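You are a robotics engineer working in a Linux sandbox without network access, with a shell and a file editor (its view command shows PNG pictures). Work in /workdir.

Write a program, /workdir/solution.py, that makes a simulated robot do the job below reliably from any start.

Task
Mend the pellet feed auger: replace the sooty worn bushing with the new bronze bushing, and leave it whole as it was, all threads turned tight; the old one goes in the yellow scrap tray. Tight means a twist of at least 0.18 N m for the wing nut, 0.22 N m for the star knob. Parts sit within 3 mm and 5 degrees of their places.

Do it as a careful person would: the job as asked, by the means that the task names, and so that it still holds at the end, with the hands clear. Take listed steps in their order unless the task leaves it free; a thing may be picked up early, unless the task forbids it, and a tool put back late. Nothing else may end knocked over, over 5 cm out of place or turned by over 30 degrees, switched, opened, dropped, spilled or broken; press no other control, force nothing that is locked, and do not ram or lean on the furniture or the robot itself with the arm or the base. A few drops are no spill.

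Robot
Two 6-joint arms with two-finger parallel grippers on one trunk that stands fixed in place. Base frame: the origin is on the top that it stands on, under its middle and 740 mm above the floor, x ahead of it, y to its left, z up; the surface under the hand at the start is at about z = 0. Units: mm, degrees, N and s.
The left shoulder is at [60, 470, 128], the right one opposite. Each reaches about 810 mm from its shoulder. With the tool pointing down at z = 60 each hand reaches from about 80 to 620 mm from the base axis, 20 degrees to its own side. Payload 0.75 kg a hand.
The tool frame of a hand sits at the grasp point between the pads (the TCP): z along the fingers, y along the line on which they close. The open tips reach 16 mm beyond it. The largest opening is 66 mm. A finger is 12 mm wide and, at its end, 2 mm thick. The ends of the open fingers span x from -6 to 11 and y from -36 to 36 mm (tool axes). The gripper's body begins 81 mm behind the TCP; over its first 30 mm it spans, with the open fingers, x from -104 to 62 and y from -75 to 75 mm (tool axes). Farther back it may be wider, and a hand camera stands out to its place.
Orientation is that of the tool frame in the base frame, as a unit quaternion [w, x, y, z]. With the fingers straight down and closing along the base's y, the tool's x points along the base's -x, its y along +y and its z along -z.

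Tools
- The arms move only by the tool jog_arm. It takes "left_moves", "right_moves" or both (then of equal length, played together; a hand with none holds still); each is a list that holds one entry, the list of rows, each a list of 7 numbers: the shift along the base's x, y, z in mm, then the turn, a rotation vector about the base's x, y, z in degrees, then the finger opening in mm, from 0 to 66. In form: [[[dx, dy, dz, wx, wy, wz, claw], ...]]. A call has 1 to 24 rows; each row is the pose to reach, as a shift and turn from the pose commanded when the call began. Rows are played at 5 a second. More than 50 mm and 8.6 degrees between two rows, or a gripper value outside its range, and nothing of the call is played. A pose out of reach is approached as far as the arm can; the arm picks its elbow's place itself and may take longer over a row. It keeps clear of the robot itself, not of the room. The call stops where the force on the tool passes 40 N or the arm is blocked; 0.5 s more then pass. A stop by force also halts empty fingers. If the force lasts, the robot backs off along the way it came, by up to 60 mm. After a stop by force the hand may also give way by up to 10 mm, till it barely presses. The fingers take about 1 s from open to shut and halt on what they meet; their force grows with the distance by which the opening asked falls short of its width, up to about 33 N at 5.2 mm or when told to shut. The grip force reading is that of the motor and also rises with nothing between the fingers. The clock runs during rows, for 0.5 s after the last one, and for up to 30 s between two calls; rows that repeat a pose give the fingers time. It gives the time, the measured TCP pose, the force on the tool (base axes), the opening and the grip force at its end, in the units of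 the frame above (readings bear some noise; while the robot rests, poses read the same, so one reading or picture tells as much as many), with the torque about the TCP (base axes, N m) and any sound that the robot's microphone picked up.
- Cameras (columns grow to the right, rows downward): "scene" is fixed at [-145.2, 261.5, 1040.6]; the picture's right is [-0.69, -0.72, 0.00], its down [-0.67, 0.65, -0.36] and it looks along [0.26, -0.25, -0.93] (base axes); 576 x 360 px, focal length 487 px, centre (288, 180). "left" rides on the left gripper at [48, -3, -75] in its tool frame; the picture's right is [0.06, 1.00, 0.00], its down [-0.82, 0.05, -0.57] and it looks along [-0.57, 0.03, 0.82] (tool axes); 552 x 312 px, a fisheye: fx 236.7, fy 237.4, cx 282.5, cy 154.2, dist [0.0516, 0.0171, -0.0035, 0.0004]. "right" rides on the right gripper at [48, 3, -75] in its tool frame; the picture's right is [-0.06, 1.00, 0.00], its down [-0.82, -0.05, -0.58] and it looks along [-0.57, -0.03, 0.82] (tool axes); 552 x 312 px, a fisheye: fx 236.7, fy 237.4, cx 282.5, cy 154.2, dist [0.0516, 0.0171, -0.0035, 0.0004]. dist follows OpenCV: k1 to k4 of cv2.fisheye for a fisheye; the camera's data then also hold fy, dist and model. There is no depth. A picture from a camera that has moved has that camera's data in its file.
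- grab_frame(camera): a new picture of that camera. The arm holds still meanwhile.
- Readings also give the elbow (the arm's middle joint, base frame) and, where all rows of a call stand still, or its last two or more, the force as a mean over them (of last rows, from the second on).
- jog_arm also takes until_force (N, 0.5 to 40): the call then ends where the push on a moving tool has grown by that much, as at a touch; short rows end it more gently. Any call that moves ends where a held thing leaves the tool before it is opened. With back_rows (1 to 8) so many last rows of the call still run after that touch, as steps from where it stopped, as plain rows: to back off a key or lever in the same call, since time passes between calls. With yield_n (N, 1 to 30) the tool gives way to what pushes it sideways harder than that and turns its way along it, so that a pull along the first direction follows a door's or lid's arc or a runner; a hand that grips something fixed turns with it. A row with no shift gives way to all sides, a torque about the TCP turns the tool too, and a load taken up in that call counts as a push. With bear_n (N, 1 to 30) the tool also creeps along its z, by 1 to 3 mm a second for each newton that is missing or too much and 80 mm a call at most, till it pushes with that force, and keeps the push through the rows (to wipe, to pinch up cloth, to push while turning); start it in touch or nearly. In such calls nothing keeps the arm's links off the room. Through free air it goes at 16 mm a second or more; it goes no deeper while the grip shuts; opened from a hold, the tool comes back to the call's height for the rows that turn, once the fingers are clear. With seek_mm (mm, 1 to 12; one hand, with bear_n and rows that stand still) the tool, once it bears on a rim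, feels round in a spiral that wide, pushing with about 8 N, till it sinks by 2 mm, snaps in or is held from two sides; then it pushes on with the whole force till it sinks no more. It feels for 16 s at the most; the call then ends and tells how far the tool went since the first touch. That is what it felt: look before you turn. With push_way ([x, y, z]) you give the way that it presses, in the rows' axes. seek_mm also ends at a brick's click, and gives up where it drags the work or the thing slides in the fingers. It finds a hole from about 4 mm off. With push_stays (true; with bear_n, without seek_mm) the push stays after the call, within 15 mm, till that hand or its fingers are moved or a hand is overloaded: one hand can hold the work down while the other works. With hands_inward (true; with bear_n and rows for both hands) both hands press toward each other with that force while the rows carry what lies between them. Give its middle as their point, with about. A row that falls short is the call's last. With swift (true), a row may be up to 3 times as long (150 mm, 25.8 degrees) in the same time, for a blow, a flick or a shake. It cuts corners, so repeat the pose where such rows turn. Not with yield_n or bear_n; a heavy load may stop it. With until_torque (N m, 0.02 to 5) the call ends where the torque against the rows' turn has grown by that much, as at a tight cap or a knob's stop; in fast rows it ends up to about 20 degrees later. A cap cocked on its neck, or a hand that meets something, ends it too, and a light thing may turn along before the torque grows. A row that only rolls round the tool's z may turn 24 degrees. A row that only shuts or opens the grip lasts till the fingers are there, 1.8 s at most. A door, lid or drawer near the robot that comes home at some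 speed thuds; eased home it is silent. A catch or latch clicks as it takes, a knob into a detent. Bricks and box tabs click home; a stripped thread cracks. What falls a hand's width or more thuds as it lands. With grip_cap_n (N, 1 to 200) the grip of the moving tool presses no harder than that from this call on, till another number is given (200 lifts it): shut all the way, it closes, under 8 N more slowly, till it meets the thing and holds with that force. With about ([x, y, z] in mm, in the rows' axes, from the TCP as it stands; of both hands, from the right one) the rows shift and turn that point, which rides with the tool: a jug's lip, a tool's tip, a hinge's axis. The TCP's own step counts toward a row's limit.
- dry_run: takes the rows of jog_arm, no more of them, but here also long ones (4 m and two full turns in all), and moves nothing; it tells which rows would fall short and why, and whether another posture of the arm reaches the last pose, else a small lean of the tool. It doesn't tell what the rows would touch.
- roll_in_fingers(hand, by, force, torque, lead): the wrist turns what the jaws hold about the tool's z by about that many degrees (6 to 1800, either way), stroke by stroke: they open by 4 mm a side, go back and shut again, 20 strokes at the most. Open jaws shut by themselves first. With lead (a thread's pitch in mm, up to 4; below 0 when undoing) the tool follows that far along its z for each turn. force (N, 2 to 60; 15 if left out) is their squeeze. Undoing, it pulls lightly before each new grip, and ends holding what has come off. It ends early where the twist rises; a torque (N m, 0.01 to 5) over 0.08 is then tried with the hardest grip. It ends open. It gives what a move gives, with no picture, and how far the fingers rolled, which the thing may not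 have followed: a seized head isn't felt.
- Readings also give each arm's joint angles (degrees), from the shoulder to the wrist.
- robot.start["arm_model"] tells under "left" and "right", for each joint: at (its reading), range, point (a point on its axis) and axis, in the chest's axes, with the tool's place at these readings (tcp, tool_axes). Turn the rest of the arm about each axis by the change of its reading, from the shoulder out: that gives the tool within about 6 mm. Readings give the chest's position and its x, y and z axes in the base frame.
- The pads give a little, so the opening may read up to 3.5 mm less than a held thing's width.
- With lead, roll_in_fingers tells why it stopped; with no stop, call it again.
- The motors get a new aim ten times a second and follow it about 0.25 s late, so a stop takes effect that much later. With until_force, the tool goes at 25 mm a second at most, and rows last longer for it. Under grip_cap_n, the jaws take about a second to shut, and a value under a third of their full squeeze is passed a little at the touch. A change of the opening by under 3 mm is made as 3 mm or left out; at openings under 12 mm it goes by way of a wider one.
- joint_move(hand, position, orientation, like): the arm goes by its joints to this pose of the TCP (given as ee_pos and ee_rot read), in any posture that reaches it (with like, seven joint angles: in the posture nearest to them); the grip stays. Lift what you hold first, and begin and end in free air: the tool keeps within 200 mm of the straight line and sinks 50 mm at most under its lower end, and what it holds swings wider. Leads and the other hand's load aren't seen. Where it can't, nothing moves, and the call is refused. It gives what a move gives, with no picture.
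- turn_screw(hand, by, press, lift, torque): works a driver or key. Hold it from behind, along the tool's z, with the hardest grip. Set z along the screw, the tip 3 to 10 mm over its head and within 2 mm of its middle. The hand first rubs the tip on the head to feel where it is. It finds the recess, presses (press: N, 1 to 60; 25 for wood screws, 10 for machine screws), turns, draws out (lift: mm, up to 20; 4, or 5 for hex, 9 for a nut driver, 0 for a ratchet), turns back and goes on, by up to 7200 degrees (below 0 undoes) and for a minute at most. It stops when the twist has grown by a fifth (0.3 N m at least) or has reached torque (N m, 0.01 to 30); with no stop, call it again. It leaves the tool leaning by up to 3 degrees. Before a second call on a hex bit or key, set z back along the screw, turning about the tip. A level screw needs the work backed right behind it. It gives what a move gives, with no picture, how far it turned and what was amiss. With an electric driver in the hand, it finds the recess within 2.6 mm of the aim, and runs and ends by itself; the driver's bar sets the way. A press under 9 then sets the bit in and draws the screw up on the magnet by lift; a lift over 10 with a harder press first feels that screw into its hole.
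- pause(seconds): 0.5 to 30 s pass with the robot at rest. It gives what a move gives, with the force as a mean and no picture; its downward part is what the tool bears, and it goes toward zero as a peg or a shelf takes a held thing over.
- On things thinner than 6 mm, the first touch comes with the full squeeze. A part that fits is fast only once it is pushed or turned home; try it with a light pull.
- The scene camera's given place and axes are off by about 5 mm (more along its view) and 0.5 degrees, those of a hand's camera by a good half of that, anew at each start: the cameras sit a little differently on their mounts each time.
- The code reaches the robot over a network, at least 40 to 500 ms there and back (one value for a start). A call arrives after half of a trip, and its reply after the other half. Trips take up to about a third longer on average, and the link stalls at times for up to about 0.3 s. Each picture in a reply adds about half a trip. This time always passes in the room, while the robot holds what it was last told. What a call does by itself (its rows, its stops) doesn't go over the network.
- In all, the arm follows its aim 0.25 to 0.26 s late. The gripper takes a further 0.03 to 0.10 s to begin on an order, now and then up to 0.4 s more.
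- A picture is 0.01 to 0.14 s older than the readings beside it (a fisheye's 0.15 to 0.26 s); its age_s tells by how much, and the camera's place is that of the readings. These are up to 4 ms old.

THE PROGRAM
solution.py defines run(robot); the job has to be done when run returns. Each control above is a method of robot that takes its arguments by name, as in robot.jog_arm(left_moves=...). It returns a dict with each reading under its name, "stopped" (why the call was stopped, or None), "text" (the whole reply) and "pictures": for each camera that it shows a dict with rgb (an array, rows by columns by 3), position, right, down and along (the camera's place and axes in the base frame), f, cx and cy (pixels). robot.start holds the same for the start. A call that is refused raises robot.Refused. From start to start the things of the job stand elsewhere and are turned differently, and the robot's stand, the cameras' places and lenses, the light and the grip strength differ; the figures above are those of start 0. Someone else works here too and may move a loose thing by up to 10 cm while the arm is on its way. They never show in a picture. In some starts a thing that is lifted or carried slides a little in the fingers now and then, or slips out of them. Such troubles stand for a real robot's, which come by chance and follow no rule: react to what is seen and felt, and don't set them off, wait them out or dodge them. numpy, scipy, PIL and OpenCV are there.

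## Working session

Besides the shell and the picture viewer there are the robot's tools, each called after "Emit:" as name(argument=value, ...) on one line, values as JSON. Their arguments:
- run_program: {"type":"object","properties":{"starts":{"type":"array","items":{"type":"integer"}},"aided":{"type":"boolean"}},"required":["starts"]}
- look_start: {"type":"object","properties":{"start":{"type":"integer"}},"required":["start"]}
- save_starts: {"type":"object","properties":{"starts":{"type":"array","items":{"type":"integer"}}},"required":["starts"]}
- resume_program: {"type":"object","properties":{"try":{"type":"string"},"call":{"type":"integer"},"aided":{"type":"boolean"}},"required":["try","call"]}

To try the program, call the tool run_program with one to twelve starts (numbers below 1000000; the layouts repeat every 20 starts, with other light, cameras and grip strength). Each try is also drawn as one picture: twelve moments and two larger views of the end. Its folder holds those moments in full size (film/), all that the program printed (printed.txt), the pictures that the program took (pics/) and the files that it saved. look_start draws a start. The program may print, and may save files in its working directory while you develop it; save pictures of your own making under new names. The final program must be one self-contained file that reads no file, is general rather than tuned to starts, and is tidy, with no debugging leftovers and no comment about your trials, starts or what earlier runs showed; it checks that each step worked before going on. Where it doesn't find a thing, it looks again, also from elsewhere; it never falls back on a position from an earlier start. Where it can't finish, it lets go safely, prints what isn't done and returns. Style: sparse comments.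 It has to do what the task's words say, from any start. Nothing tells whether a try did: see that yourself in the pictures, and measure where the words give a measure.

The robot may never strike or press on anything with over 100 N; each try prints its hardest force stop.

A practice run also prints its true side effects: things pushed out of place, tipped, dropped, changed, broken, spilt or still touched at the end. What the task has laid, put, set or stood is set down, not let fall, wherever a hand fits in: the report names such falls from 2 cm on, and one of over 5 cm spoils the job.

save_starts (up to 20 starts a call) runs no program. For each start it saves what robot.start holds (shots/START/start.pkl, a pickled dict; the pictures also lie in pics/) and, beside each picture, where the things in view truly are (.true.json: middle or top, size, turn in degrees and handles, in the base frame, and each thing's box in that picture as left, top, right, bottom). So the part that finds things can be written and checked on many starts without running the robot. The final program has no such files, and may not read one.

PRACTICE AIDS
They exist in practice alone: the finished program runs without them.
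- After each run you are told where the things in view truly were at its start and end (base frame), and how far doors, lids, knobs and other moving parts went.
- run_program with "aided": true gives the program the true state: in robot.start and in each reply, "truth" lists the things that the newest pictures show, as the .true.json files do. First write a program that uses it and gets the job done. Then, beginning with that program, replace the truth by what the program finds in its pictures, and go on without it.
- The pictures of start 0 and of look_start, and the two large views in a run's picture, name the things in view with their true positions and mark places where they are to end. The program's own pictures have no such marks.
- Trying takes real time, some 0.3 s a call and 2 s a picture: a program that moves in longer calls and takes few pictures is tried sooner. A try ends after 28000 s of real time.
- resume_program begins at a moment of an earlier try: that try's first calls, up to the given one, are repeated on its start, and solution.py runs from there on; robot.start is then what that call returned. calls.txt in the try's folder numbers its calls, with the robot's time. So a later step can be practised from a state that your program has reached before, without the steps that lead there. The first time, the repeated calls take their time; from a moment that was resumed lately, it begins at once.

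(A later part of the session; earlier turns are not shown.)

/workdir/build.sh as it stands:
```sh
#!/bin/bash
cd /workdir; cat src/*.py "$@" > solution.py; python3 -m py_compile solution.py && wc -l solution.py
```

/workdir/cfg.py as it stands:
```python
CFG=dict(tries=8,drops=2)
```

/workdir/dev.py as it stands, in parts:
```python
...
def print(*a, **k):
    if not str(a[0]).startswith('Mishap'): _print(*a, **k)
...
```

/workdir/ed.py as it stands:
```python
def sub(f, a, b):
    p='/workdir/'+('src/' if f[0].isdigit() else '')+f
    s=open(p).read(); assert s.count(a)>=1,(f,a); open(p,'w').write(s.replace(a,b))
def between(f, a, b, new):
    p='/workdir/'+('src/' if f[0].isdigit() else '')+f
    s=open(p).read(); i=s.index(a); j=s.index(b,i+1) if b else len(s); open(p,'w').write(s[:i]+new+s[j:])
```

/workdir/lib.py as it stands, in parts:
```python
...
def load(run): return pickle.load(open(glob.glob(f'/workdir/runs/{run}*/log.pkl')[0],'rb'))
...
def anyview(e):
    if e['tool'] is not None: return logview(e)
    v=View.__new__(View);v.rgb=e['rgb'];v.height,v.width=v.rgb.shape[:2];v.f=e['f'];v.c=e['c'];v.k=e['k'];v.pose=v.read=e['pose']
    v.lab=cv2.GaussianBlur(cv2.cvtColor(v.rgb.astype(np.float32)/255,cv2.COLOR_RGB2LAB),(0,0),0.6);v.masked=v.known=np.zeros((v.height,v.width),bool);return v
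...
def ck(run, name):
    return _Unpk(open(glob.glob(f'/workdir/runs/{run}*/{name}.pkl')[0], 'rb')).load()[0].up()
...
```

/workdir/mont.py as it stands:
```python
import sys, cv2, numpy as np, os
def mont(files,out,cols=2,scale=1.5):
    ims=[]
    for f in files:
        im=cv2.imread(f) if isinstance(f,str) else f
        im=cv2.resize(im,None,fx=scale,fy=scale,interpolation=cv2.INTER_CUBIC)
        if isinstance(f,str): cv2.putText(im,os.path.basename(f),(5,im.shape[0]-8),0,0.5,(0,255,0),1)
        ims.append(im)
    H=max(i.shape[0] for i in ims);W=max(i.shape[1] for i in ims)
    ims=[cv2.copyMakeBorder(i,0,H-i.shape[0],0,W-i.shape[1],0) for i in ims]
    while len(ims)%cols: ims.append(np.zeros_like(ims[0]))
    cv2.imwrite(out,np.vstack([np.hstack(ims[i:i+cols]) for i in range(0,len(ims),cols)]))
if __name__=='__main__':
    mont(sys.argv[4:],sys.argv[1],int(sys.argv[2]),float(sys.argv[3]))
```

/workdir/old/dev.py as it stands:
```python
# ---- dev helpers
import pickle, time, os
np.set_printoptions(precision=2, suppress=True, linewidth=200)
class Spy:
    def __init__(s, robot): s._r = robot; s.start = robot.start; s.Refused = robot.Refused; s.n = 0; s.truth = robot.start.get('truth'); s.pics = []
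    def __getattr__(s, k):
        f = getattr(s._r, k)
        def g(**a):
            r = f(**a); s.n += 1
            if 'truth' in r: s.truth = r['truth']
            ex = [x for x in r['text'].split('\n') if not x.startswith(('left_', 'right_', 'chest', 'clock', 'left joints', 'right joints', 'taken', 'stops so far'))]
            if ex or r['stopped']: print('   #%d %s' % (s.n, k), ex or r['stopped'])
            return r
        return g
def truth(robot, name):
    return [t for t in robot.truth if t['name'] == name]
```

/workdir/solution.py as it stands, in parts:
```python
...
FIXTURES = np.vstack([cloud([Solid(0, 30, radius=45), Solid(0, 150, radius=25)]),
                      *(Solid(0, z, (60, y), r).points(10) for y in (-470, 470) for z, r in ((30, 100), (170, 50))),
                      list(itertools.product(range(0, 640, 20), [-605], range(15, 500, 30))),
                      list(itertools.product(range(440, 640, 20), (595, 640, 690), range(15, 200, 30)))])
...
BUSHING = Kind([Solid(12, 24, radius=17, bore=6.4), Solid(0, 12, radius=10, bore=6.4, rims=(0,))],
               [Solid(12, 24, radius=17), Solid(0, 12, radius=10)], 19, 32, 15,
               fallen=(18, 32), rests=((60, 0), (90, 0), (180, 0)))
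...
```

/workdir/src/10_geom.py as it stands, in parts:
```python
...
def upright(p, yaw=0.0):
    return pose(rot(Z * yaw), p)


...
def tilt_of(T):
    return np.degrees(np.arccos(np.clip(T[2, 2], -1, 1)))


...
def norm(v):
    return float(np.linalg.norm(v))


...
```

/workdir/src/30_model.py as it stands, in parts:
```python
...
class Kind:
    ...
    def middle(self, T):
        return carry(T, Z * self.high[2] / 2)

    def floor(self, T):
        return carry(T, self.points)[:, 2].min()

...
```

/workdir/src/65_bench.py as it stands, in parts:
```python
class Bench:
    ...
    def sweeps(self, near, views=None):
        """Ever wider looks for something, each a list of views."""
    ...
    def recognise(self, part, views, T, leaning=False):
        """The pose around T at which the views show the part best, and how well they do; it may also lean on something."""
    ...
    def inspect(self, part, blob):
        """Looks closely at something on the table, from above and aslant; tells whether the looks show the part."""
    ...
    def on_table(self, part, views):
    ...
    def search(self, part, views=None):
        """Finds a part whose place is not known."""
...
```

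```bash
cd /workdir; cat /tmp/bash_jobs.1000/f873d332966f/rc 2>/dev/null; tail -n +21 /tmp/bash_jobs.1000/f873d332966f/stdout | cut -c1-420; cat /tmp/bash_jobs.1000/f873d332966f/stderr; ps aux | grep t24 | head -3; grep -n "recog" runs/059_start276/trace.txt | grep -v "score 0.[0-4]" | cut -c1-260
```

```text
0
105 999.9995138645172
113 1099.188264131546
('auger', 'bushing', False) 5 0.22/0.00#145 0.23/0.00#143 0.23/0.00#151 0.23/0.00#152 0.28/0.00#150
('auger', 'bushing', None) 9 0.15/0.00#233 0.17/0.00#179 0.19/0.00#180 0.21/0.00#234 0.21/0.00#236 0.25/0.00#237 0.27/0.00#186 0.27/0.00#235 0.29/0.00#184
('auger', 'gear', False) 3 0.20/0.00#173 0.23/0.00#171 0.23/0.00#172
('auger', 'gear', None) 6 0.11/0.00#187 0.14/0.00#225 0.20/0.00#223 0.23/0.00#189 0.32/0.00#188 0.32/0.00#203
('auger', 'knob', False) 10 0.19/0.00#137 0.20/0.00#140 0.25/0.00#139 0.32/0.00#142 0.35/0.00#147 0.35/0.00#154 0.37/0.00#153 0.37/0.00#155 0.38/0.00#149 0.40/0.00#148
('auger', 'knob', None) 7 0.24/0.00#175 0.26/0.00#206 0.28/0.00#176 0.30/0.00#207 0.31/0.00#177 0.35/0.00#200 0.37/0.00#201
('auger', 'nut', False) 11 0.12/0.00#160 0.12/0.00#166 0.30/0.00#159 0.30/0.00#168 0.31/0.00#165 0.31/0.00#167 0.33/0.00#169 0.34/0.00#161 0.35/0.00#163 0.36/0.00#164 0.81/0.00#146
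('auger', 'nut', None) 25 0.32/0.00#244 0.33/0.00#243 0.33/0.00#246 0.34/0.00#182 0.35/0.00#226 0.38/0.00#193 0.38/0.00#250 0.47/0.00#240 0.49/0.00#198 0.49/0.00#231 0.53/0.00#228 0.59/0.00#174
('auger', 'plate', None) 5 0.22/0.00#209 0.36/0.00#213 0.42/0.00#217 0.42/0.00#219 0.43/0.00#216
('table', 'bushing', False) 1 0.29/0.42#33
('table', 'bushing', None) 2 0.95/0.94#92 1.07/1.08#62
('table', 'bushing', True) 2 0.67/0.60#36 0.92/0.93#35
('table', 'knob', None) 4 0.77/0.74#67 0.97/0.96#90 0.98/0.99#60 1.00/1.09#69
('table', 'knob', True) 8 0.63/0.67#30 0.64/0.68#32 0.65/0.43#31 0.66/0.72#41 0.68/0.79#44 0.78/0.79#43 0.83/0.85#34 0.87/0.88#42
('table', 'nut', False) 38 0.46/0.47#77 0.47/0.54#79 0.48/0.62#116 0.49/0.68#87 0.51/0.52#85 0.51/0.63#119 0.52/0.59#80 0.53/0.56#83 0.53/0.62#112 0.56/0.57#82 0.58/0.62#108 0.62/0.68#81
('table', 'nut', True) 63 0.47/0.41#88 0.48/0.44#37 0.48/0.47#96 0.49/0.46#59 0.49/0.54#104 0.49/0.57#103 0.50/0.55#107 0.56/0.55#89 0.56/0.60#105 0.57/0.61#95 0.58/0.53#128 0.59/0.70#134
('table', 'plate', None) 16 0.17/0.27#91 0.96/0.95#74 0.99/0.65#121 1.00/0.62#125 1.00/0.63#126 1.00/0.64#122 1.00/0.67#124 1.02/0.63#123 1.02/0.64#127 1.08/1.09#58 1.09/1.11#72 1.09/1.11#73 1.10/1.10#70 1.10/1.10#71 1.10/1.12#68 1.12/1.13#57
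('table', 'plate', True) 3 1.10/1.09#2 1.11/1.11#28 1.11/1.11#29
agent    17251  0.0  0.0   4320  2612 ?        S    08:32   0:00 grep t24
29:38 69s   recog new bushing [10] at [120. -16.   0.] score 0.87 (array([122., -14.,  12.]), 0) bare 0.2 cpu 1 [([108.0, -15.0, 12.0], 96.0, 0)]
31:41 73s   recog new bushing [10, 11] at [122. -14.   0.] score 0.88 (array([122., -14.,  12.]), 0) bare 0.2 cpu 6 [([108.0, -15.0, 12.0], 96.0, 0)]
475:527 1020s   recog new bushing [91] at [124. 160.   0.] score 1.06 (array([125., 157.,   5.]), 0) bare 1.0 cpu 1 [([118.0, 156.0, 12.0], -93.0, 180), ([280.0, -147.0, 16.0], 113.0, 0)]
479:532 1029s   recog new bushing [91, 92] at [125. 157.   0.] score 1.03 (array([125., 157.,  -0.]), 0) bare 1.0 cpu 5 [([118.0, 156.0, 12.0], -93.0, 180), ([280.0, -147.0, 16.0], 113.0, 0)]
```

```bash
cd /workdir && grep -v "  mv \|  pic" runs/059_start276/trace.txt | awk '$1>330 && $1<540' | cut -c1-200 | grep -v recog | head -40; cat > t33.py <<'EOF'
from lib import *
L=load('059_start276');J=ck('059_start276','ck_8')
views=[anyview(L[i]) for i in (91,92)]
J.new.pose=None
for v in (views[:1],views):
    T,s=J.recognise(J.new,v,upright((125,157,0)),len(v)>1);print(s,BUSHING.middle(T),tilt_of(T),BUSHING.floor(T))
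EOF
python3 t33.py
```

```text
336 628s   shut new bushing 32.80
340 635s ! jog_arm ['heard: thud']
342 639s DROP new bushing [121.  -9. 210.]
342 639s MISHAP 7 the new bushing slipped out of the fingers
379 714s   blobs new bushing [52] [ 12. -56.] [  48. -360.] [420. -60.] [ 108. -360.] [ 164. -408.]
404 767s   blobs new bushing [52] [ 12. -56.] [ 568. -120.] [ 108. -360.] [ 508. -100.] [ 164. -408.]
407 773s   blobs new bushing [60] [400. 428.] [ 144. -396.] [412. -60.]
424 806s FOUND  [422. -68.  19.] T90
424 806s RESCUE new bushing
435 858s MISHAP 7 the new bushing slipped out of the fingers
479 932s   blobs new bushing [76] [ 252. -280.] [ 452. -564.] [  92. -356.] [ 596. -472.] [  52. -356.]
493 958s   blobs new bushing [76] [ 552. -136.] [ 496. -100.] [488. -32.] [ 252. -280.] [448.  60.]
496 968s   blobs new bushing [81] [ 316. -268.] [ 244. -480.] [ 332. -208.] [ 184. -396.] [ 228. -440.]
506 986s   blobs new bushing [81] [520. -92.] [580. 340.] [ 184. -396.] [ 228. -440.] [ 236. -540.]
523 1012s   blobs new bushing [85, 86, 87, 88, 89, 90] [124. 160.] [ 256. -128.] [ 256. -220.] [ 332. -220.] [ 108. -368.]
0.8507967737737818 [124.46 156.82   5.17] 2.4313818602933875e-05 -6.82621546824264
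0.8780590242220775 [124.88 156.68  11.35] 179.99986463177194 -0.6535221183468174
```

```bash
cd /workdir && cat > a.py <<'EOF'
from ed import *
between('65_bench.py','''    def on_table(self, part, views):''','''    def search(self''','''    def on_table(self, part, views):
        for views in filter(None, self.sweeps(part.last_seen, views)):
            wide = len(views) > 1 or part.last_seen is None
            # Close to an obstacle the part may have been charted as a piece of it.
            for obstacles, count in ((self.table.obstacles, 3), (FIXTURES, 2))[:1 + wide]:
                blobs = [T for T in self.blobs(part, views, obstacles) if wide or norm((T[:3, 3] - part.last_seen)[:2]) < 200]
                for blob in blobs[:count]:
                    if self.inspect(part, blob):
                        return True
                    part.sought.append(blob[:3, 3])
        return False

''')
EOF
python3 a.py; (python3 plansim.py 80 81 82 83 84 85 86 87 88 89 > p1.txt 2>&1 & python3 plansim.py 90 91 92 93 94 95 96 97 98 99 > p2.txt 2>&1; wait); cat p1.txt p2.txt | cut -c1-330
```

```text
80 33s -15/-12>220,280; 45/-12>120,280; 15/-12>240,360; -15/-6>300,500; -90/36a0>280,-200; 90/-42>136,-214; 75/-12; -60/36a0; -0/-6; -120/-12; -30/-12; -120/-12;
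81 29s 166/12>200,-260; -44/-18>280,-320; 136/12>260,-200; -179/18>340,-240; -89/-30c-6a0>360,-380; 16/-42>109,170; 90/-18; -120/-30c-6a0; 30/18; 60/12; 45/-18; 150/12;
82 26s -46/-0>320,300; -46/-0>320,400; -46/-0>240,280; -31/-0>400,320; -91/-0a0>140,220; 14/-24>273,-147; -30/-6; -90/-0a0; -90/-0; -0/-0; -15/-0; -30/-0;
83 31s -45/-0>320,300; -45/-0>320,400; -45/-0>240,280; -30/-0>420,380; -90/-0a0>140,220; 15/-24>274,-143; 165/-0; -90/-0a0; -0/-0; -0/-0; -15/-0; -30/-0;
84 38s -45/-0>280,300; -60/-0>200,260; -45/-0>280,380; -30/-0>200,-40; -90/-0a0>280,500; -120/-24>285,-147; -75/-0; 30/-0a0; -90/-0; 180/-0; 30/-0; -150/-0;
85 28s -29/-0>320,300; -59/-0>320,400; -29/-0>240,280; -29/-0>160,240; -89/-0a0>320,500; -59/-0>238,-56; -135/12; -0/-0a0; -90/-0; -0/-0; 0/-0; -30/-0;
86 35s -30/-0>280,300; -60/-0>300,400; -30/-0>200,260; -30/-0>160,180; -90/-0a0>380,460; -120/-24>286,-144; -165/6; 120/-0a0; -90/-0; 30/-0; 30/-0; -0/-0;
87 35s -45/-0>300,300; -45/-0>320,400; -45/-0>220,280; -30/-0>160,220; -90/-0a0>320,500; -60/-6>196,-78; -165/-12; -0/-0a0; -120/-0; -0/-0; -15/-0; -0/-0;
88 31s -61/-0>220,280; -61/-0>300,340; -61/-0>320,240; -31/-0>320,160; -91/-0a0>300,440; -91/-24>179,-155; -75/-0; -0/-0a0; -90/-0; -90/-0; 0/-0; -30/-0;
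89 39s -60/-0>220,280; -60/-0>300,340; -60/-0>300,240; -45/-0>380,400; -90/-0a0>460,420; -60/-24>177,-157; 60/-12 [D1 r10]; -90/-0a0; -0/-0; -30/-0; -30/-0; -30/-0;
90 27s -45/-0>340,240; -60/-0>240,240; 90/-12>400,180; -45/-0>420,260; -90/-0a0>320,340; 0/24>154,-152; -15/-0; -0/-0a0; -30/-0; 30/-12; -60/-0; -30/-0;
91 76s -60/-0>220,280; -75/-0>280,360; -60/-0>140,260; [D1 r11] -45/-0 [D1 r11]>280,280; -90/-0a0>320,480; -90/-24>180,-171; -15/-12; -150/-0a0; 90/-0; 90/-0 [D1 r11]; [D1 r11] -15/-0; -30/-0;
92 44s 16/-12>200,280; 46/-12>120,280; -14/-18>200,220; 16/-12>200,360; -89/12c-6a0>320,520; -104/42>132,-203; 90/-12; -0/12c-6a0; -90/-12; 90/-12; -30/-12; -120/-12;
93 30s -45/-0>320,300; -45/-0>380,380; -45/-0>240,280; -30/-0>280,380; -90/-0a0>140,220; 15/-24>284,-138; -0/-6; -90/-0a0; -30/-0; -0/-0; -15/-0; -30/-0;
94 36s -46/-0>260,240; -76/-0>160,240; -61/-0>280,320; -46/-0>360,360; -91/-0a0>440,400; -91/18>165,-123; -95/30; -60/-0a0; -0/-0; -30/-0; -75/-0; -30/-0;
95 28s -59/-0>240,300; -74/-0>300,380; -59/-0>320,280; -29/-0>340,200; -89/-0a0>400,360; -59/-18>192,-140; -75/-0; -90/-0a0; -90/-0; -30/-0; -15/-0; -30/-0;
96 35s -30/-0>280,300; -60/-0>300,400; -45/-0>200,260; -30/-0>160,180; -90/-0a0>380,460; -120/-24>285,-139; -15/-24; 120/-0a0; -90/-0; 30/-0; -30/-0; -0/-0;
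97 87s -45/-0>220,280; -60/-0>280,400; -60/-0>140,260; [D1 r7] -45/-0 [D1 r7]>500,420; -90/-0a0>360,460; -90/-24>179,-165; -160/-24; [D0 r-0] 120/-0a0; -0/-0; 90/-0 [D1 r7]; [D1 r7] 30/-0; -0/-0;
98 31s -45/-0>320,300; -45/-0>320,400; -30/-0>240,280; -30/-0>400,340; -90/-0a0>140,220; -15/-24>283,-143; -60/-0; -90/-0a0; 60/-0; -0/-0; -15/-0; -30/-0;
99 29s -61/-0>220,280; -61/-0>300,340; -61/-0>300,240; -46/-0>380,400; -91/-0a0>460,380; 14/-24>171,-160; -105/-0; 60/-0a0; -0/-0; -30/-0; -30/-0; -30/-0;
```

```bash
cd /workdir && cat tv.sh; for r in 275 279 292; do echo == $r; grep -n "MISHAP\|DROP\|FOUND\|RESCUE\|force" runs/059_start$r/trace.txt | cut -c1-170; done
```

```text
#!/bin/bash
# tv.sh run from to [width]
awk -v a=$2 -v b=$3 '$1>=a && $1<=b' /workdir/runs/$1*/trace.txt | sed 's/  */ /g; s/\[ /[/g; s/ \]/]/g; s/\.0\([],]\)/\1/g; s/stopped in row //; s/(the readings are from after the stop)//; s/! jog_arm/!/' | cut -c1-${4:-150}
== 275
90:105 247s DROP star knob [188. 111. 196.]
92:105 247s MISHAP 1 the star knob slipped out of the fingers
97:109 253s FOUND pin [189. 110. 154.] T0
106:116 268s MISHAP 1 the star knob does not turn
271:289 639s DROP first wing nut [188. 166. 161.]
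273:289 639s MISHAP 4 the first wing nut slipped out of the fingers
407:457 1079s FOUND  [322. 215.   8.] T103
493:544 1229s MISHAP 8 the retainer plate is not where it was
533:582 1297s RESCUE first wing nut
559:612 1413s MISHAP 9 the fingers missed the first wing nut
== 279
228:244 479s DROP first wing nut [183. 161. 158.]
230:244 479s MISHAP 4 the first wing nut slipped out of the fingers
245:260 500s FOUND  [186. 168. 119.] T90
246:260 500s RESCUE first wing nut
286:309 626s DROP retainer plate [186. 106. 147.]
288:309 626s MISHAP 5 the retainer plate slipped out of the fingers
294:314 632s FOUND pin [186. 107. 107.] T0
411:429 793s MISHAP 9 the first wing nut is not where it was
445:469 868s MISHAP 9 the first wing nut does not stand where it was put
486:515 969s MISHAP 9 the fingers missed the first wing nut
556:588 1138s MISHAP 9 the fingers missed the first wing nut
== 292
269:286 542s DROP worn bushing [132.  64. 123.]
271:286 542s MISHAP 6 the worn bushing slipped out of the fingers
278:292 551s FOUND pin [135.  65.  83.] T0
346:362 656s ! jog_arm ['stopped in row 7 (left hand): the force on the tool passed its limit at 40 N (the readings are from after the stop); ']
```

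```bash
cd /workdir && ./tv.sh 059_start275 105 135 170; echo; ./tv.sh 059_start275 596 625 190; echo; ./tv.sh 059_start292 355 368
```

```text
105 247s DROP star knob [188. 111. 196.]
105 247s mv [188.8 110.4 230.2] y-61 t0 err [0.1 0.5 0.7 -0.2 -0. 0.] op 0.00 F [1. -1.8 -5.2] tw -0.02
105 247s MISHAP 1 the star knob slipped out of the fingers
106 249s mv [188.9 110. 230.3] y-61 t0 err [0.1 -0.4 0.1 -0.1 -0.1 -0.] op 26.00 F [1.8 -6.8 3.2] tw -0.02
107 251s mv [211.9 102.6 242.1] y-25 t20 err [0.1 0.7 -1. 0.3 -0.1 -0.] op 66.10 F [-8.3 11.5 -6.7] tw -0.01
109 253s pic 17 auger True 0.98 corr [-0.1 0. 0.1 -0. -0. 0.] at [211.7 102.2 242.7] y-25 t20
109 253s pic 17 part knob [188.7 110.1 154.2] y70 t0 T0 moved [-0.1 0.3 -3.8 -0. -0. 4.5] n 10 share 1.00 [([185, 110, 172], 71, 0)]
109 253s FOUND pin [189. 110. 154.] T0
110 259s mv [189.7 110.7 220.3] y130 t0 err [0.9 0.7 -0.5 -0. 0.2 0.1] op 50.10 F [4.3 -11.2 3.7] tw 0.01
112 260s pic 18 auger True 0.95 corr [0.2 0.1 -0.1 0. -0. 0.] at [189.5 111.2 220.4] y130 t0
112 260s pic 18 part knob [188.5 110.5 156.5] y70 t0 T0 moved [-0.2 0.5 2.3 0. 0. 0.1] n 5 share 0.98 [([185, 110, 172], 71, 0)]
113 262s mv [189.1 110.4 215.7] y130 t0 err [0.4 0.4 -0.1 -0.1 0.1 -0.2] op 50.10 F [0.8 -2. 4.9] tw 0.00
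114 264s mv [188.3 110.3 186.3] y130 t0 err [-0.4 0.3 0.5 -0. -0.1 0.1] op 50.10 F [0.6 -1.8 5.2] tw -0.03
115 265s shut star knob 29.40
116 268s ! ['8 (left hand): the held thing left the tool; ']
116 268s mv [210.6 122.9 186.2] y-82 t2 err [21.9 13. -0.2 1.3 -1.2 -21.2] op 0.00 F [1.5 -2.8 1.2] tw -0.04
116 268s MISHAP 1 the star knob does not turn
117 270s mv [222.5 127.7 186.7] y-80 t2 err [11.9 4.8 0.5 -0.1 -0.4 2.] op 25.20 F [6.9 -1.7 1.3] tw 0.05
118 271s mv [220.7 128.4 205.2] y-80 t2 err [-1.8 0.7 -1.5 -0. 0.2 -0.3] op 26.00 F [-0.4 0.1 -5.8] tw 0.02
119 272s mv [220.1 129.1 224.] y-80 t2 err [-0.6 0.7 -1.2 0.1 0.1 -0.2] op 26.00 F [0.7 0.1 -5.1] tw 0.03
121 277s mv [189.7 109. 220.4] y120 t0 err [0.9 -1. -1. 0.1 0.1 0.3] op 50.10 F [-1.3 5. -1.4] tw -0.02
123 279s pic 19 auger True 0.96 corr [-0. -0.1 -0. -0. 0. 0.] at [189.7 108.8 220.9] y120 t0
123 279s pic 19 part knob [188.6 110.6 156.2] y-70 t0 T0 moved [-0.1 0.7 1.4 0. 0. -9.2] n 5 share 0.95 [([185, 110, 172], -9, 0)]
124 281s mv [188.8 109.8 217.4] y170 t0 err [0.1 -0.2 1. -0.1 -0.1 -0.1] op 50.10 F [4. -11.3 3.1] tw -0.04
125 283s mv [188.3 109.3 187.] y170 t0 err [-0.4 -0.7 0.6 0.1 0.1 -0.1] op 50.10 F [0.6 -1. 5.1] tw 0.03
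126 284s shut star knob 29.40
127 287s mv [188.8 109.8 185.3] y-61 t0 err [0.1 -0.2 -1.6 0.1 0. -0.4] op 29.40 F [1.8 -4.2 -1.] tw -0.02
128 290s mv [188.7 109.7 186.3] y119 t0 err [0. -0.3 -0.6 0.1 0. -0.3] op 45.40 F [1.2 -1.3 3.3] tw -0.04
129 292s shut star knob 29.40
130 295s mv [188.6 110.3 185.6] y-61 t0 err [-0.1 0.3 -1.9 0.2 0.1 -0.4] op 29.40 F [0.1 -1.1 -4.4] tw 0.01
131 299s mv [188.5 110.2 188.2] y120 t0 err [-0.1 0.2 0.6 -0.1 0. 0.4] op 45.40 F [0.2 -0.9 4.] tw 0.01
132 300s shut star knob 29.40
133 303s mv [188.4 110.6 187.7] y-61 t0 err [-0.3 0.6 -0.5 -0.1 -0. -0.5] op 29.40 F [1. -1.6 -1.2] tw -0.03
134 306s mv [188.8 110.4 188.8] y120 t0 err [0.1 0.4 0.6 0.2 -0. 0.] op 45.40 F [0.5 -0.7 4.1] tw 0.05
135 308s shut star knob 29.40

596 1358s mv [305.5 52.5 241.5] y-60 t5 err [-0.1 -0.5 -1. 0.2 0.1 -0.3] op 65.80 F [-10. 16. -9.8] tw -0.04
598 1359s blobs first wing nut [98] [320. 20.] [372. -216.] [384. -28.] [424. -292.] [408. 108.]
599 1362s mv [316.6 29.9 122.7] y-60 t10 err [-0.3 -0.8 2.8 -0.3 -0.1 0.1] op 65.80 F [8.1 -14.4 0.8] tw 0.01
600 1364s mv [316.2 30.8 81.2] y-60 t10 err [-0.8 0. 1.2 -0. -0. -0.2] op 65.80 F [0.6 -2.3 4.1] tw -0.04
602 1365s recog first wing nut [99] at [320. 20. 0.] score 0.93 (array([319., 18., 6.]), 90) bare 1.0 cpu 2 [([317, 20, 7], -3, 90), ([314, 245, 10], -4, 0)]
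603 1370s mv [307.3 19.5 78.4] y10 t10 err [-0.2 0.7 -1.5 0.2 0.2 -0.3] op 65.80 F [-6.7 13. -2.5] tw 0.01
605 1371s recog first wing nut [99, 100] at [319. 18. 0.] score 0.93 (array([319., 18., 7.]), 90) bare 1.0 cpu 8 [([317, 20, 7], -3, 90), ([314, 245, 10], -4, 0)]
606 1403s mv [307. 20.3 159.4] y10 t10 err [-0.5 0.9 0.9 -0. -0.1 0.] op 51.80 F [-0.1 -0.7 -5.] tw 0.02
607 1406s mv [318.8 14.2 171.5] y86 t0 err [-0.2 -0.3 -0.4 -0. 0.2 -0.1] op 51.80 F [-9.2 16.1 -6.1] tw -0.01
608 1408s mv [319.1 14.1 52.1] y86 t0 err [0.3 -0.5 0.1 -0.3 -0.1 0.3] op 51.80 F [2.1 -3.1 2.8] tw 0.03
610 1409s pic 101 part nut [319.3 29.1 7.2] y86 t90 T90 moved [-0.3 -0.1 0.4 0. 0. 0.1] n 2 share 0.67 [([317, 20, 7], -3, 90), ([314, 245, 10], -4, 0)]
611 1411s mv [318.5 14.9 18.3] y86 t0 err [0. -0.6 0.9 -0.3 -0.2 -0.1] op 51.80 F [0.8 -2.7 3.1] tw -0.00
612 1413s shut first wing nut 1.70
612 1413s MISHAP 9 the fingers missed the first wing nut
613 1415s mv [317.7 16. 16.9] y86 t0 err [-1.7 -0.2 0.4 0.2 0.2 -0.2] op 25.80 F [-0.1 0.4 -1.9] tw 0.02
614 1416s mv [318.1 15.9 37.7] y86 t0 err [0.4 -0.1 0.9 -0.1 -0.1 0.] op 25.80 F [0.2 0.3 -7.3] tw -0.01
615 1419s mv [318.6 16.2 195.9] y87 t0 err [0.2 0.3 -1.8 0. 0.1 0.6] op 65.80 F [-11.1 15.7 -7.7] tw 0.00
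616 1422s mv [304.1 59.2 243.2] y-60 t5 err [-0.8 0.6 0.6 0.4 -0. -0.] op 65.80 F [7. -11. 2.3] tw -0.05
618 1423s blobs first wing nut [102] [328. 40.] [372. -224.] [384. -32.] [420. -288.] [240. -72.]
619 1426s mv [326.9 32.9 79.] y-113 t5 err [-1. 0.2 -0.9 0.2 0.2 -0.1] op 65.80 F [1.6 -1.9 4.6] tw 0.02
621 1428s recog first wing nut [103] at [328. 40. 0.] score 0.81 (array([318., 38., 9.]), 0) bare 1.0 cpu 1 [([316, 39, 10], 113, 0), ([314, 245, 10], -4, 0)]
622 1432s mv [327.5 32.6 161.1] y-113 t5 err [0.5 -0.7 2.9 -0.2 -0.1 0.] op 65.80 F [-0.8 0.3 -4.5] tw -0.01
623 1435s mv [307. 38.5 162.5] y11 t10 err [-0.2 0.1 2.5 0.1 -0. -0.] op 65.80 F [8.1 -15.5 3.8] tw 0.02
624 1436s mv [305.6 38.2 78.6] y11 t10 err [-1.5 -0.3 -1.4 0.3 0.4 -0.2] op 65.80 F [2.3 -1.6 4.4] tw 0.01

355 646s pic 43 part plate [238.8 -159.5 0.8] y120 t0 T0 moved [-0. -0.8 -0.4 0. 0. 0.] n 2 share 1.00 [([231, -167, 5], -62, 0)]
356 648s mv [237.1 -155.4 25.5] y-60 t25 err [-0.3 -0.7 3.2 -0.2 0.1 -0.1] op 60.10 F [0.9 -2.3 3.6] tw -0.05
357 649s mv [236.8 -154.9 22.8] y-60 t25 err [-0.6 -0.2 0.5 -0. -0.1 0.1] op 60.10 F [1.4 -2.1 5.3] tw -0.03
358 651s shut retainer plate 39.90
359 652s mv [237.3 -152.8 52.] y-60 t24 err [-0.6 1.5 -5.1 0.6 0.1 -0.1] op 39.90 F [0.8 -2.2 -8.4] tw -0.02
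361 654s pic 44 held plate [3.9 0.6 21.8] y-178 t24 T156 moved [-0.2 -0. 0.2 0.3 -0.2 0.1] n 1 share 0.99 [([231, -165, 36], -62, 0)]
362 656s ! ['7 (left hand): the force on the tool passed its limit at 40 N ; ']
362 656s mv [237.3 -151.9 95.8] y-60 t21 err [4.7 -15.9 -77.1 3.6 0.8 0.2] op 39.90 F [-5.2 20.2 -4.1] tw 0.05
364 659s mv [229.2 -118. 173.9] y-59 t20 err [1.6 0. -2.7 0.4 0.1 0.1] op 39.90 F [5.5 -23.4 3.3] tw 0.00
365 662s mv [137.4 71.8 196.] y-88 t24 err [1.4 1.2 -1.5 0.3 -0.1 0.5] op 39.90 F [2.8 -10.5 1.7] tw -0.04
367 663s pic 45 auger False 0.00 corr [0. 0. 0. 0. 0. 0.] at [137.1 72.4 195.5] y-88 t24
367 663s pic 45 held plate [3.8 0.6 21.9] y-178 t24 T156 moved [-0.1 -0. 0.1 0.5 -0.2 -0.2] n 1 share 0.96 [([136, 63, 179], -90, 0)]
368 665s mv [136.1 71.3 188.3] y-88 t24 err [0.3 0.5 -1.3 0.1 0.1 0.1] op 39.90 F [0.4 -1.3 3.2] tw 0.03
```

```bash
cd /workdir && ./tv.sh 059_start279 440 625 180 | grep -v "  mv\| mv " | head -70
```

```text
443 818s recog first wing nut [58, 59] at [262. -63. 0.] score 0.71 (array([262., -64., 6.]), 117) bare 1.0 cpu 11 [([263, -61, 6], -174, 118), ([301, 246, 10], -90, 0)]
449 845s pic 60 part nut [262.4 -56.8 10.8] y-174 t63 T117 moved [0.3 0.3 0.1 0. -0. -0.8] n 2 share 0.67 [([263, -61, 6], -174, 118), ([301, 246, 10], -90, 0)]
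455 851s shut first wing nut 32.50
458 854s pic 61 held nut [11.8 0.1 5.2] y91 t51 T51 moved [-0.1 0.1 -1. -0.2 0.7 0.7] n 1 share 0.76 [([263, -60, 42], -174, 118), ([301, 246, 10], -90, 0)]
463 861s pic 62 held nut [11.9 0.1 4.9] y90 t50 T50 moved [0.1 0. -0.3 -0.1 0.4 -1.1] n 1 share 0.81 [([106, -58, 42], 91, 90), ([301, 246, 10], -90, 0)]
469 868s pic 63 part nut [113.3 -62.7 7.6] y4 t90 T90 moved [0.1 0.3 0.6 0. -0. 3.3] n 2 share 0.54 [([105, -60, 7], 91, 90), ([301, 246, 10], -90, 0)]
469 868s MISHAP 9 the first wing nut does not stand where it was put
473 873s blobs first wing nut [64] [104. -56.] [212. -280.] [352. -164.] [244. -360.] [496. -464.]
476 878s recog first wing nut [65] at [104. -56. 0.] score 0.82 (array([105., -64., 4.]), 90) bare 1.0 cpu 2 [([105, -60, 7], 91, 90), ([301, 246, 10], -90, 0)]
479 883s recog first wing nut [65, 66] at [105. -64. 0.] score 0.79 (array([106., -63., 7.]), 90) bare 1.0 cpu 11 [([105, -60, 7], 91, 90), ([301, 246, 10], -90, 0)]
484 918s pic 67 part nut [116. -63. 8.6] y-180 t90 T90 moved [-0.3 -0.4 1.5 -0. -0. -1.] n 2 share 0.73 [([105, -60, 7], 91, 90), ([301, 246, 10], -90, 0)]
490 924s shut first wing nut 31.80
493 927s pic 68 held nut [-12.5 0.1 4.4] y-122 t59 T59 moved [-1.1 0.1 0.7 -0. -0.4 0.2] n 1 share 0.70 [([106, -61, 42], 90, 90), ([301, 246, 10], -90, 0)]
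493 927s pic 68 held nut [-12.5 0.1 4.4] y-122 t59 T59 moved [2.9 0.1 0.7 -0. -0.4 0.2] n 6 share 0.70 [([106, -61, 42], 90, 90), ([301, 246, 10], -90, 0)]
493 927s pic 68 held nut [-14.1 0.1 6.5] y-116 t52 T52 moved [0. 0.1 4.3 0.1 0.3 1.4] n 24 share 0.67 [([106, -61, 42], 90, 90), ([301, 246, 10], -90, 0)]
499 941s pic 69 held nut [-12.4 -0.1 4.] y-122 t59 T59 moved [0.1 -0.1 -0.4 0.1 -0.4 -0.1] n 1 share 0.75 [([403, 365, 40], 90, 89), ([301, 246, 10], -90, 0)]
506 948s pic 70 part nut [412.1 360.2 7.] y180 t90 T90 moved [-0.1 0. 0. 0. -0. -0.] n 2 share 0.79 [([401, 363, 7], 90, 90), ([301, 246, 10], -90, 0)]
512 965s pic 71 part nut [410.7 360.3 8.2] y180 t90 T90 moved [-0.5 0.1 1.1 -0. 0. 0.] n 2 share 0.82 [([401, 363, 7], 90, 90), ([301, 246, 10], -90, 0)]
515 969s shut first wing nut 21.30
515 969s MISHAP 9 the fingers missed the first wing nut
521 979s blobs first wing nut [72] [392. 364.] [240. 152.] [232. 212.] [400. 80.] [388. 24.]
525 984s recog first wing nut [73] at [392. 364. 0.] score 0.81 (array([400., 362., 5.]), 117) bare 1.0 cpu 2 [([399, 365, 6], 94, 118), ([301, 246, 10], -90, 0)]
528 989s recog first wing nut [73, 74] at [400. 362. 0.] score 0.81 (array([400., 363., 6.]), 117) bare 1.0 cpu 6 [([399, 365, 6], 94, 118), ([301, 246, 10], -90, 0)]
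533 1006s pic 75 part nut [406.8 362.9 9.5] y94 t63 T117 moved [-0.1 0.5 -0.7 -0. -0. 0.] n 2 share 0.76 [([399, 365, 6], 94, 118), ([301, 246, 10], -90, 0)]
535 1009s shut first wing nut 32.50
538 1012s pic 76 held nut [12.3 0.2 10.6] y93 t75 T75 moved [-0.2 0.1 0.8 -0.2 0.2 0.5] n 1 share 0.36 [([398, 369, 43], 93, 113), ([301, 246, 10], -90, 0)]
538 1012s pic 76 held nut [13.7 0.2 11.9] y91 t75 T75 moved [5.1 0.1 2.1 -0. -0.3 -1.2] n 6 share 0.64 [([398, 369, 43], 93, 113), ([301, 246, 10], -90, 0)]
538 1012s pic 76 held nut [15.7 0.1 8.1] y91 t67 T67 moved [7. -0.1 -3.5 -0.2 15.9 -0.6] n 24 share 0.52 [([398, 369, 43], 93, 113), ([301, 246, 10], -90, 0)]
543 1019s pic 77 held nut [13.7 0.2 11.7] y92 t76 T76 moved [0.1 0. -0.3 -0.1 -0.4 0.3] n 1 share 0.78 [([394, 365, 44], -120, 86), ([301, 246, 10], -90, 0)]
550 1027s pic 78 part nut [385.9 365.1 5.8] y148 t90 T90 moved [0.7 -0. -1.2 0. 0. -2.2] n 2 share 0.59 [([394, 364, 7], -120, 90), ([301, 246, 10], -90, 0)]
555 1064s pic 79 part nut [382.8 366.9 3.7] y151 t90 T90 moved [-2.1 -0.2 -2.1 0. -0. 3.7] n 2 share 0.62 [([394, 364, 7], -120, 90), ([301, 246, 10], -90, 0)]
556 1065s twist -0.03 0.10
562 1071s shut first wing nut 32.50
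565 1074s pic 80 held nut [-14.7 0.5 12.8] y-41 t90 T90 moved [-0.9 0.5 0.3 0.2 0.1 -1.9] n 1 share 0.53 [([396, 368, 43], -114, 90), ([301, 246, 10], -90, 0)]
565 1074s pic 80 held nut [-14.7 0.5 12.8] y-41 t90 T90 moved [3.1 0.5 0.3 0.2 0.1 -1.9] n 6 share 0.53 [([396, 368, 43], -114, 90), ([301, 246, 10], -90, 0)]
565 1074s pic 80 held nut [-17.6 0.6 18.8] y85 t83 T97 moved [0.1 0.7 8.3 0.7 15.7 -1.5] n 24 share 0.51 [([396, 368, 43], -114, 90), ([301, 246, 10], -90, 0)]
570 1084s pic 81 held nut [-14. 0.5 11.6] y10 t90 T90 moved [-0.2 0.5 -0.9 0.2 0.3 -2.3] n 1 share 0.34 [([320, 161, 41], 5, 90), ([301, 246, 10], -90, 0)]
570 1084s pic 81 held nut [-17.5 0.2 16.6] y-22 t90 T90 moved [0.3 0.3 4.1 0.2 0.2 -1.2] n 6 share 0.38 [([320, 161, 41], 5, 90), ([301, 246, 10], -90, 0)]
570 1084s pic 81 held nut [-14.1 0.1 14.3] y86 t82 T98 moved [3.6 0.2 3.7 0.5 15.9 -2.4] n 24 share 0.34 [([320, 161, 41], 5, 90), ([301, 246, 10], -90, 0)]
578 1093s pic 82 part nut [322.3 145.1 5.4] y-85 t90 T90 moved [0.8 -1.1 -1.6 -0. -0. 4.3] n 2 share 0.61 [([321, 159, 7], 5, 90), ([301, 246, 10], -90, 0)]
583 1132s pic 83 part nut [322.3 148.2 5.] y-88 t90 T90 moved [-0. 0. -0.4 -0. 0. -2.4] n 2 share 0.66 [([321, 159, 7], 5, 90), ([301, 246, 10], -90, 0)]
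588 1138s ! ['1 (left hand): the held thing left the tool; ']
588 1138s shut first wing nut 0.00
588 1138s MISHAP 9 the fingers missed the first wing nut
595 1147s blobs first wing nut [84] [316. 140.] [400. 88.] [228. -32.] [44. 28.] [424. 224.]
599 1152s recog first wing nut [85] at [316. 140. 0.] score 0.87 (array([319., 136., 10.]), 0) bare 1.0 cpu 1 [([318, 139, 10], 64, 0), ([301, 246, 10], -90, 0)]
602 1157s recog first wing nut [85, 86] at [319. 136. 0.] score 0.80 (array([319., 135., 11.]), 0) bare 1.0 cpu 9 [([318, 139, 10], 64, 0), ([301, 246, 10], -90, 0)]
607 1172s pic 87 part nut [318.9 135.6 0.7] y63 t0 T0 moved [0.1 0.1 -0.1 0. -0. 74.2] n 24 share 0.79 [([318, 139, 10], 64, 0), ([301, 246, 10], -90, 0)]
613 1179s shut first wing nut 12.90
616 1182s pic 88 held nut [0.4 0.1 20.5] y-0 t0 T180 moved [0.1 0.1 0.6 0.3 0.2 -0.6] n 5 share 0.77 [([319, 137, 46], 64, 0), ([301, 246, 10], -90, 0)]
620 1188s pic 89 auger True 0.80 corr [0.2 0.2 0. 0.1 0. -0.] at [185.1 161. 160.6] y-46 t0
620 1188s pic 89 held nut [0.4 0.1 20.5] y-0 t0 T180 moved [-0. 0. 0.1 0. 0.1 0.2] n 5 share 0.86 [([184, 164, 150], -45, 1), ([301, 246, 10], -90, 0)]
624 1192s gate passed [0.4 -0.2] 0.70 next [0. 0.]
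```

```bash
cd /workdir && ls runs/059_start275 | head -30; sed -n '115,120p' runs/059_start275/calls.txt | cut -c1-1200; python3 - <<'EOF'
import pickle,numpy as np
np.set_printoptions(precision=1,suppress=True,linewidth=200)
M=pickle.load(open('/workdir/runs/059_start275/moves.pkl','rb'))
n=[l for l in open('/workdir/runs/059_start275/trace.txt') if '     mv ' in l]
for l,m in zip(n,M):
    if 113<=int(l.split()[0])<=127: print(l.split()[0],m[1],m[2],m[3],m[4])
EOF
```

```text
calls.txt
ck_0.pkl
ck_1.pkl
ck_10.pkl
ck_11.pkl
ck_12.pkl
ck_13.pkl
ck_2.pkl
ck_3.pkl
ck_4.pkl
ck_5.pkl
ck_6.pkl
ck_7.pkl
ck_8.pkl
ck_9.pkl
film
film.png
log.pkl
mis_105.pkl
mis_116.pkl
mis_289.pkl
mis_544.pkl
mis_612.pkl
moves.pkl
pics
printed.txt
solution.py
trace.txt
115 265.1 s jog_arm
116 268.0 s jog_arm
117 269.7 s jog_arm
118 271.0 s jog_arm
119 272.3 s jog_arm
120 274.1 s joint_move
113 [  68.9    3.7   87.1    2.4   90.4 -158.4] [  69.     3.9   87.7    2.5   89.6 -158. ] [  68.9    3.8   87.8    2.7   89.5 -158.4] [ 0.3 -0.1 -0.1  0.  -0.   0.5]
114 [  68.9    3.8   87.8    2.7   89.5 -158.4] [  69.1    4.3   92.9    2.5   84.  -158. ] [  69.2    4.2   93.     2.4   84.  -157.8] [ 0.1 -0.  -0.   0.1 -0.1  0. ]
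116 [  69.1    4.5   93.     2.3   83.9 -157.8] [69.   4.3 92.8  2.5 84.2 11.3] [ 66.2   3.9  93.4   0.7  84.5 -12.5] [-0.  -0.8 -0.5  0.1  0.1  0. ]
117 [ 66.2   3.9  93.4   0.7  84.5 -12.5] [ 66.2   3.9  93.4   0.7  84.5 -12.5] [ 64.4   3.8  93.4   0.4  84.3 -12.2] [ 1.8 -0.7 -0.5  0.4  0.2 -0.3]
118 [ 64.4   3.8  93.4   0.4  84.3 -12.2] [ 64.4   3.5  90.    0.5  88.  -12.4] [ 64.5   3.3  90.5   0.6  87.7 -12.5] [-0.  -1.3 -1.5  0.   0.5  0. ]
119 [ 64.5   3.3  90.5   0.6  87.7 -12.5] [ 64.5   3.2  86.9   0.6  91.5 -12.6] [ 64.5   3.1  87.2   0.6  91.4 -12.8] [-0.  -1.4 -1.3 -0.   0.4  0. ]
121 [ 64.5   3.   87.2   0.6  91.2 -12.8] [  69.     3.9   86.6    2.5   90.7 -168.6] [  68.9    4.2   86.4    2.6   90.8 -168.4] [ 0.2 -0.4 -0.7  0.1 -0.2 -0.3]
124 [  69.     4.2   86.4    2.5   90.7 -168.3] [  69.     3.9   87.6    2.5   89.8 -117.8] [  69.     3.9   87.4    2.5   89.8 -117.9] [ 0.1 -1.5  0.1  0.2 -0.2  0.2]
125 [  69.     3.9   87.4    2.5   89.8 -117.9] [  69.1    4.3   92.8    2.4   84.1 -117.8] [  69.1    4.5   92.5    2.5   84.4 -117.8] [ 0.1 -0.4  0.4  0.1 -0.4  0.2]
127 [  69.     4.5   92.9    2.5   84.  -117.8] [69.   4.3 92.7  2.5 84.3 11.3] [69.   4.5 92.8  2.5 84.1 10.9] [-0.  -1.  -0.4  0.1  0.1  0.4]
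```

```bash
cd /workdir && echo "CFG=dict(tries=5,drops=1)" > cfg.py && ./build.sh dev.py
```

```text
2259 solution.py
```

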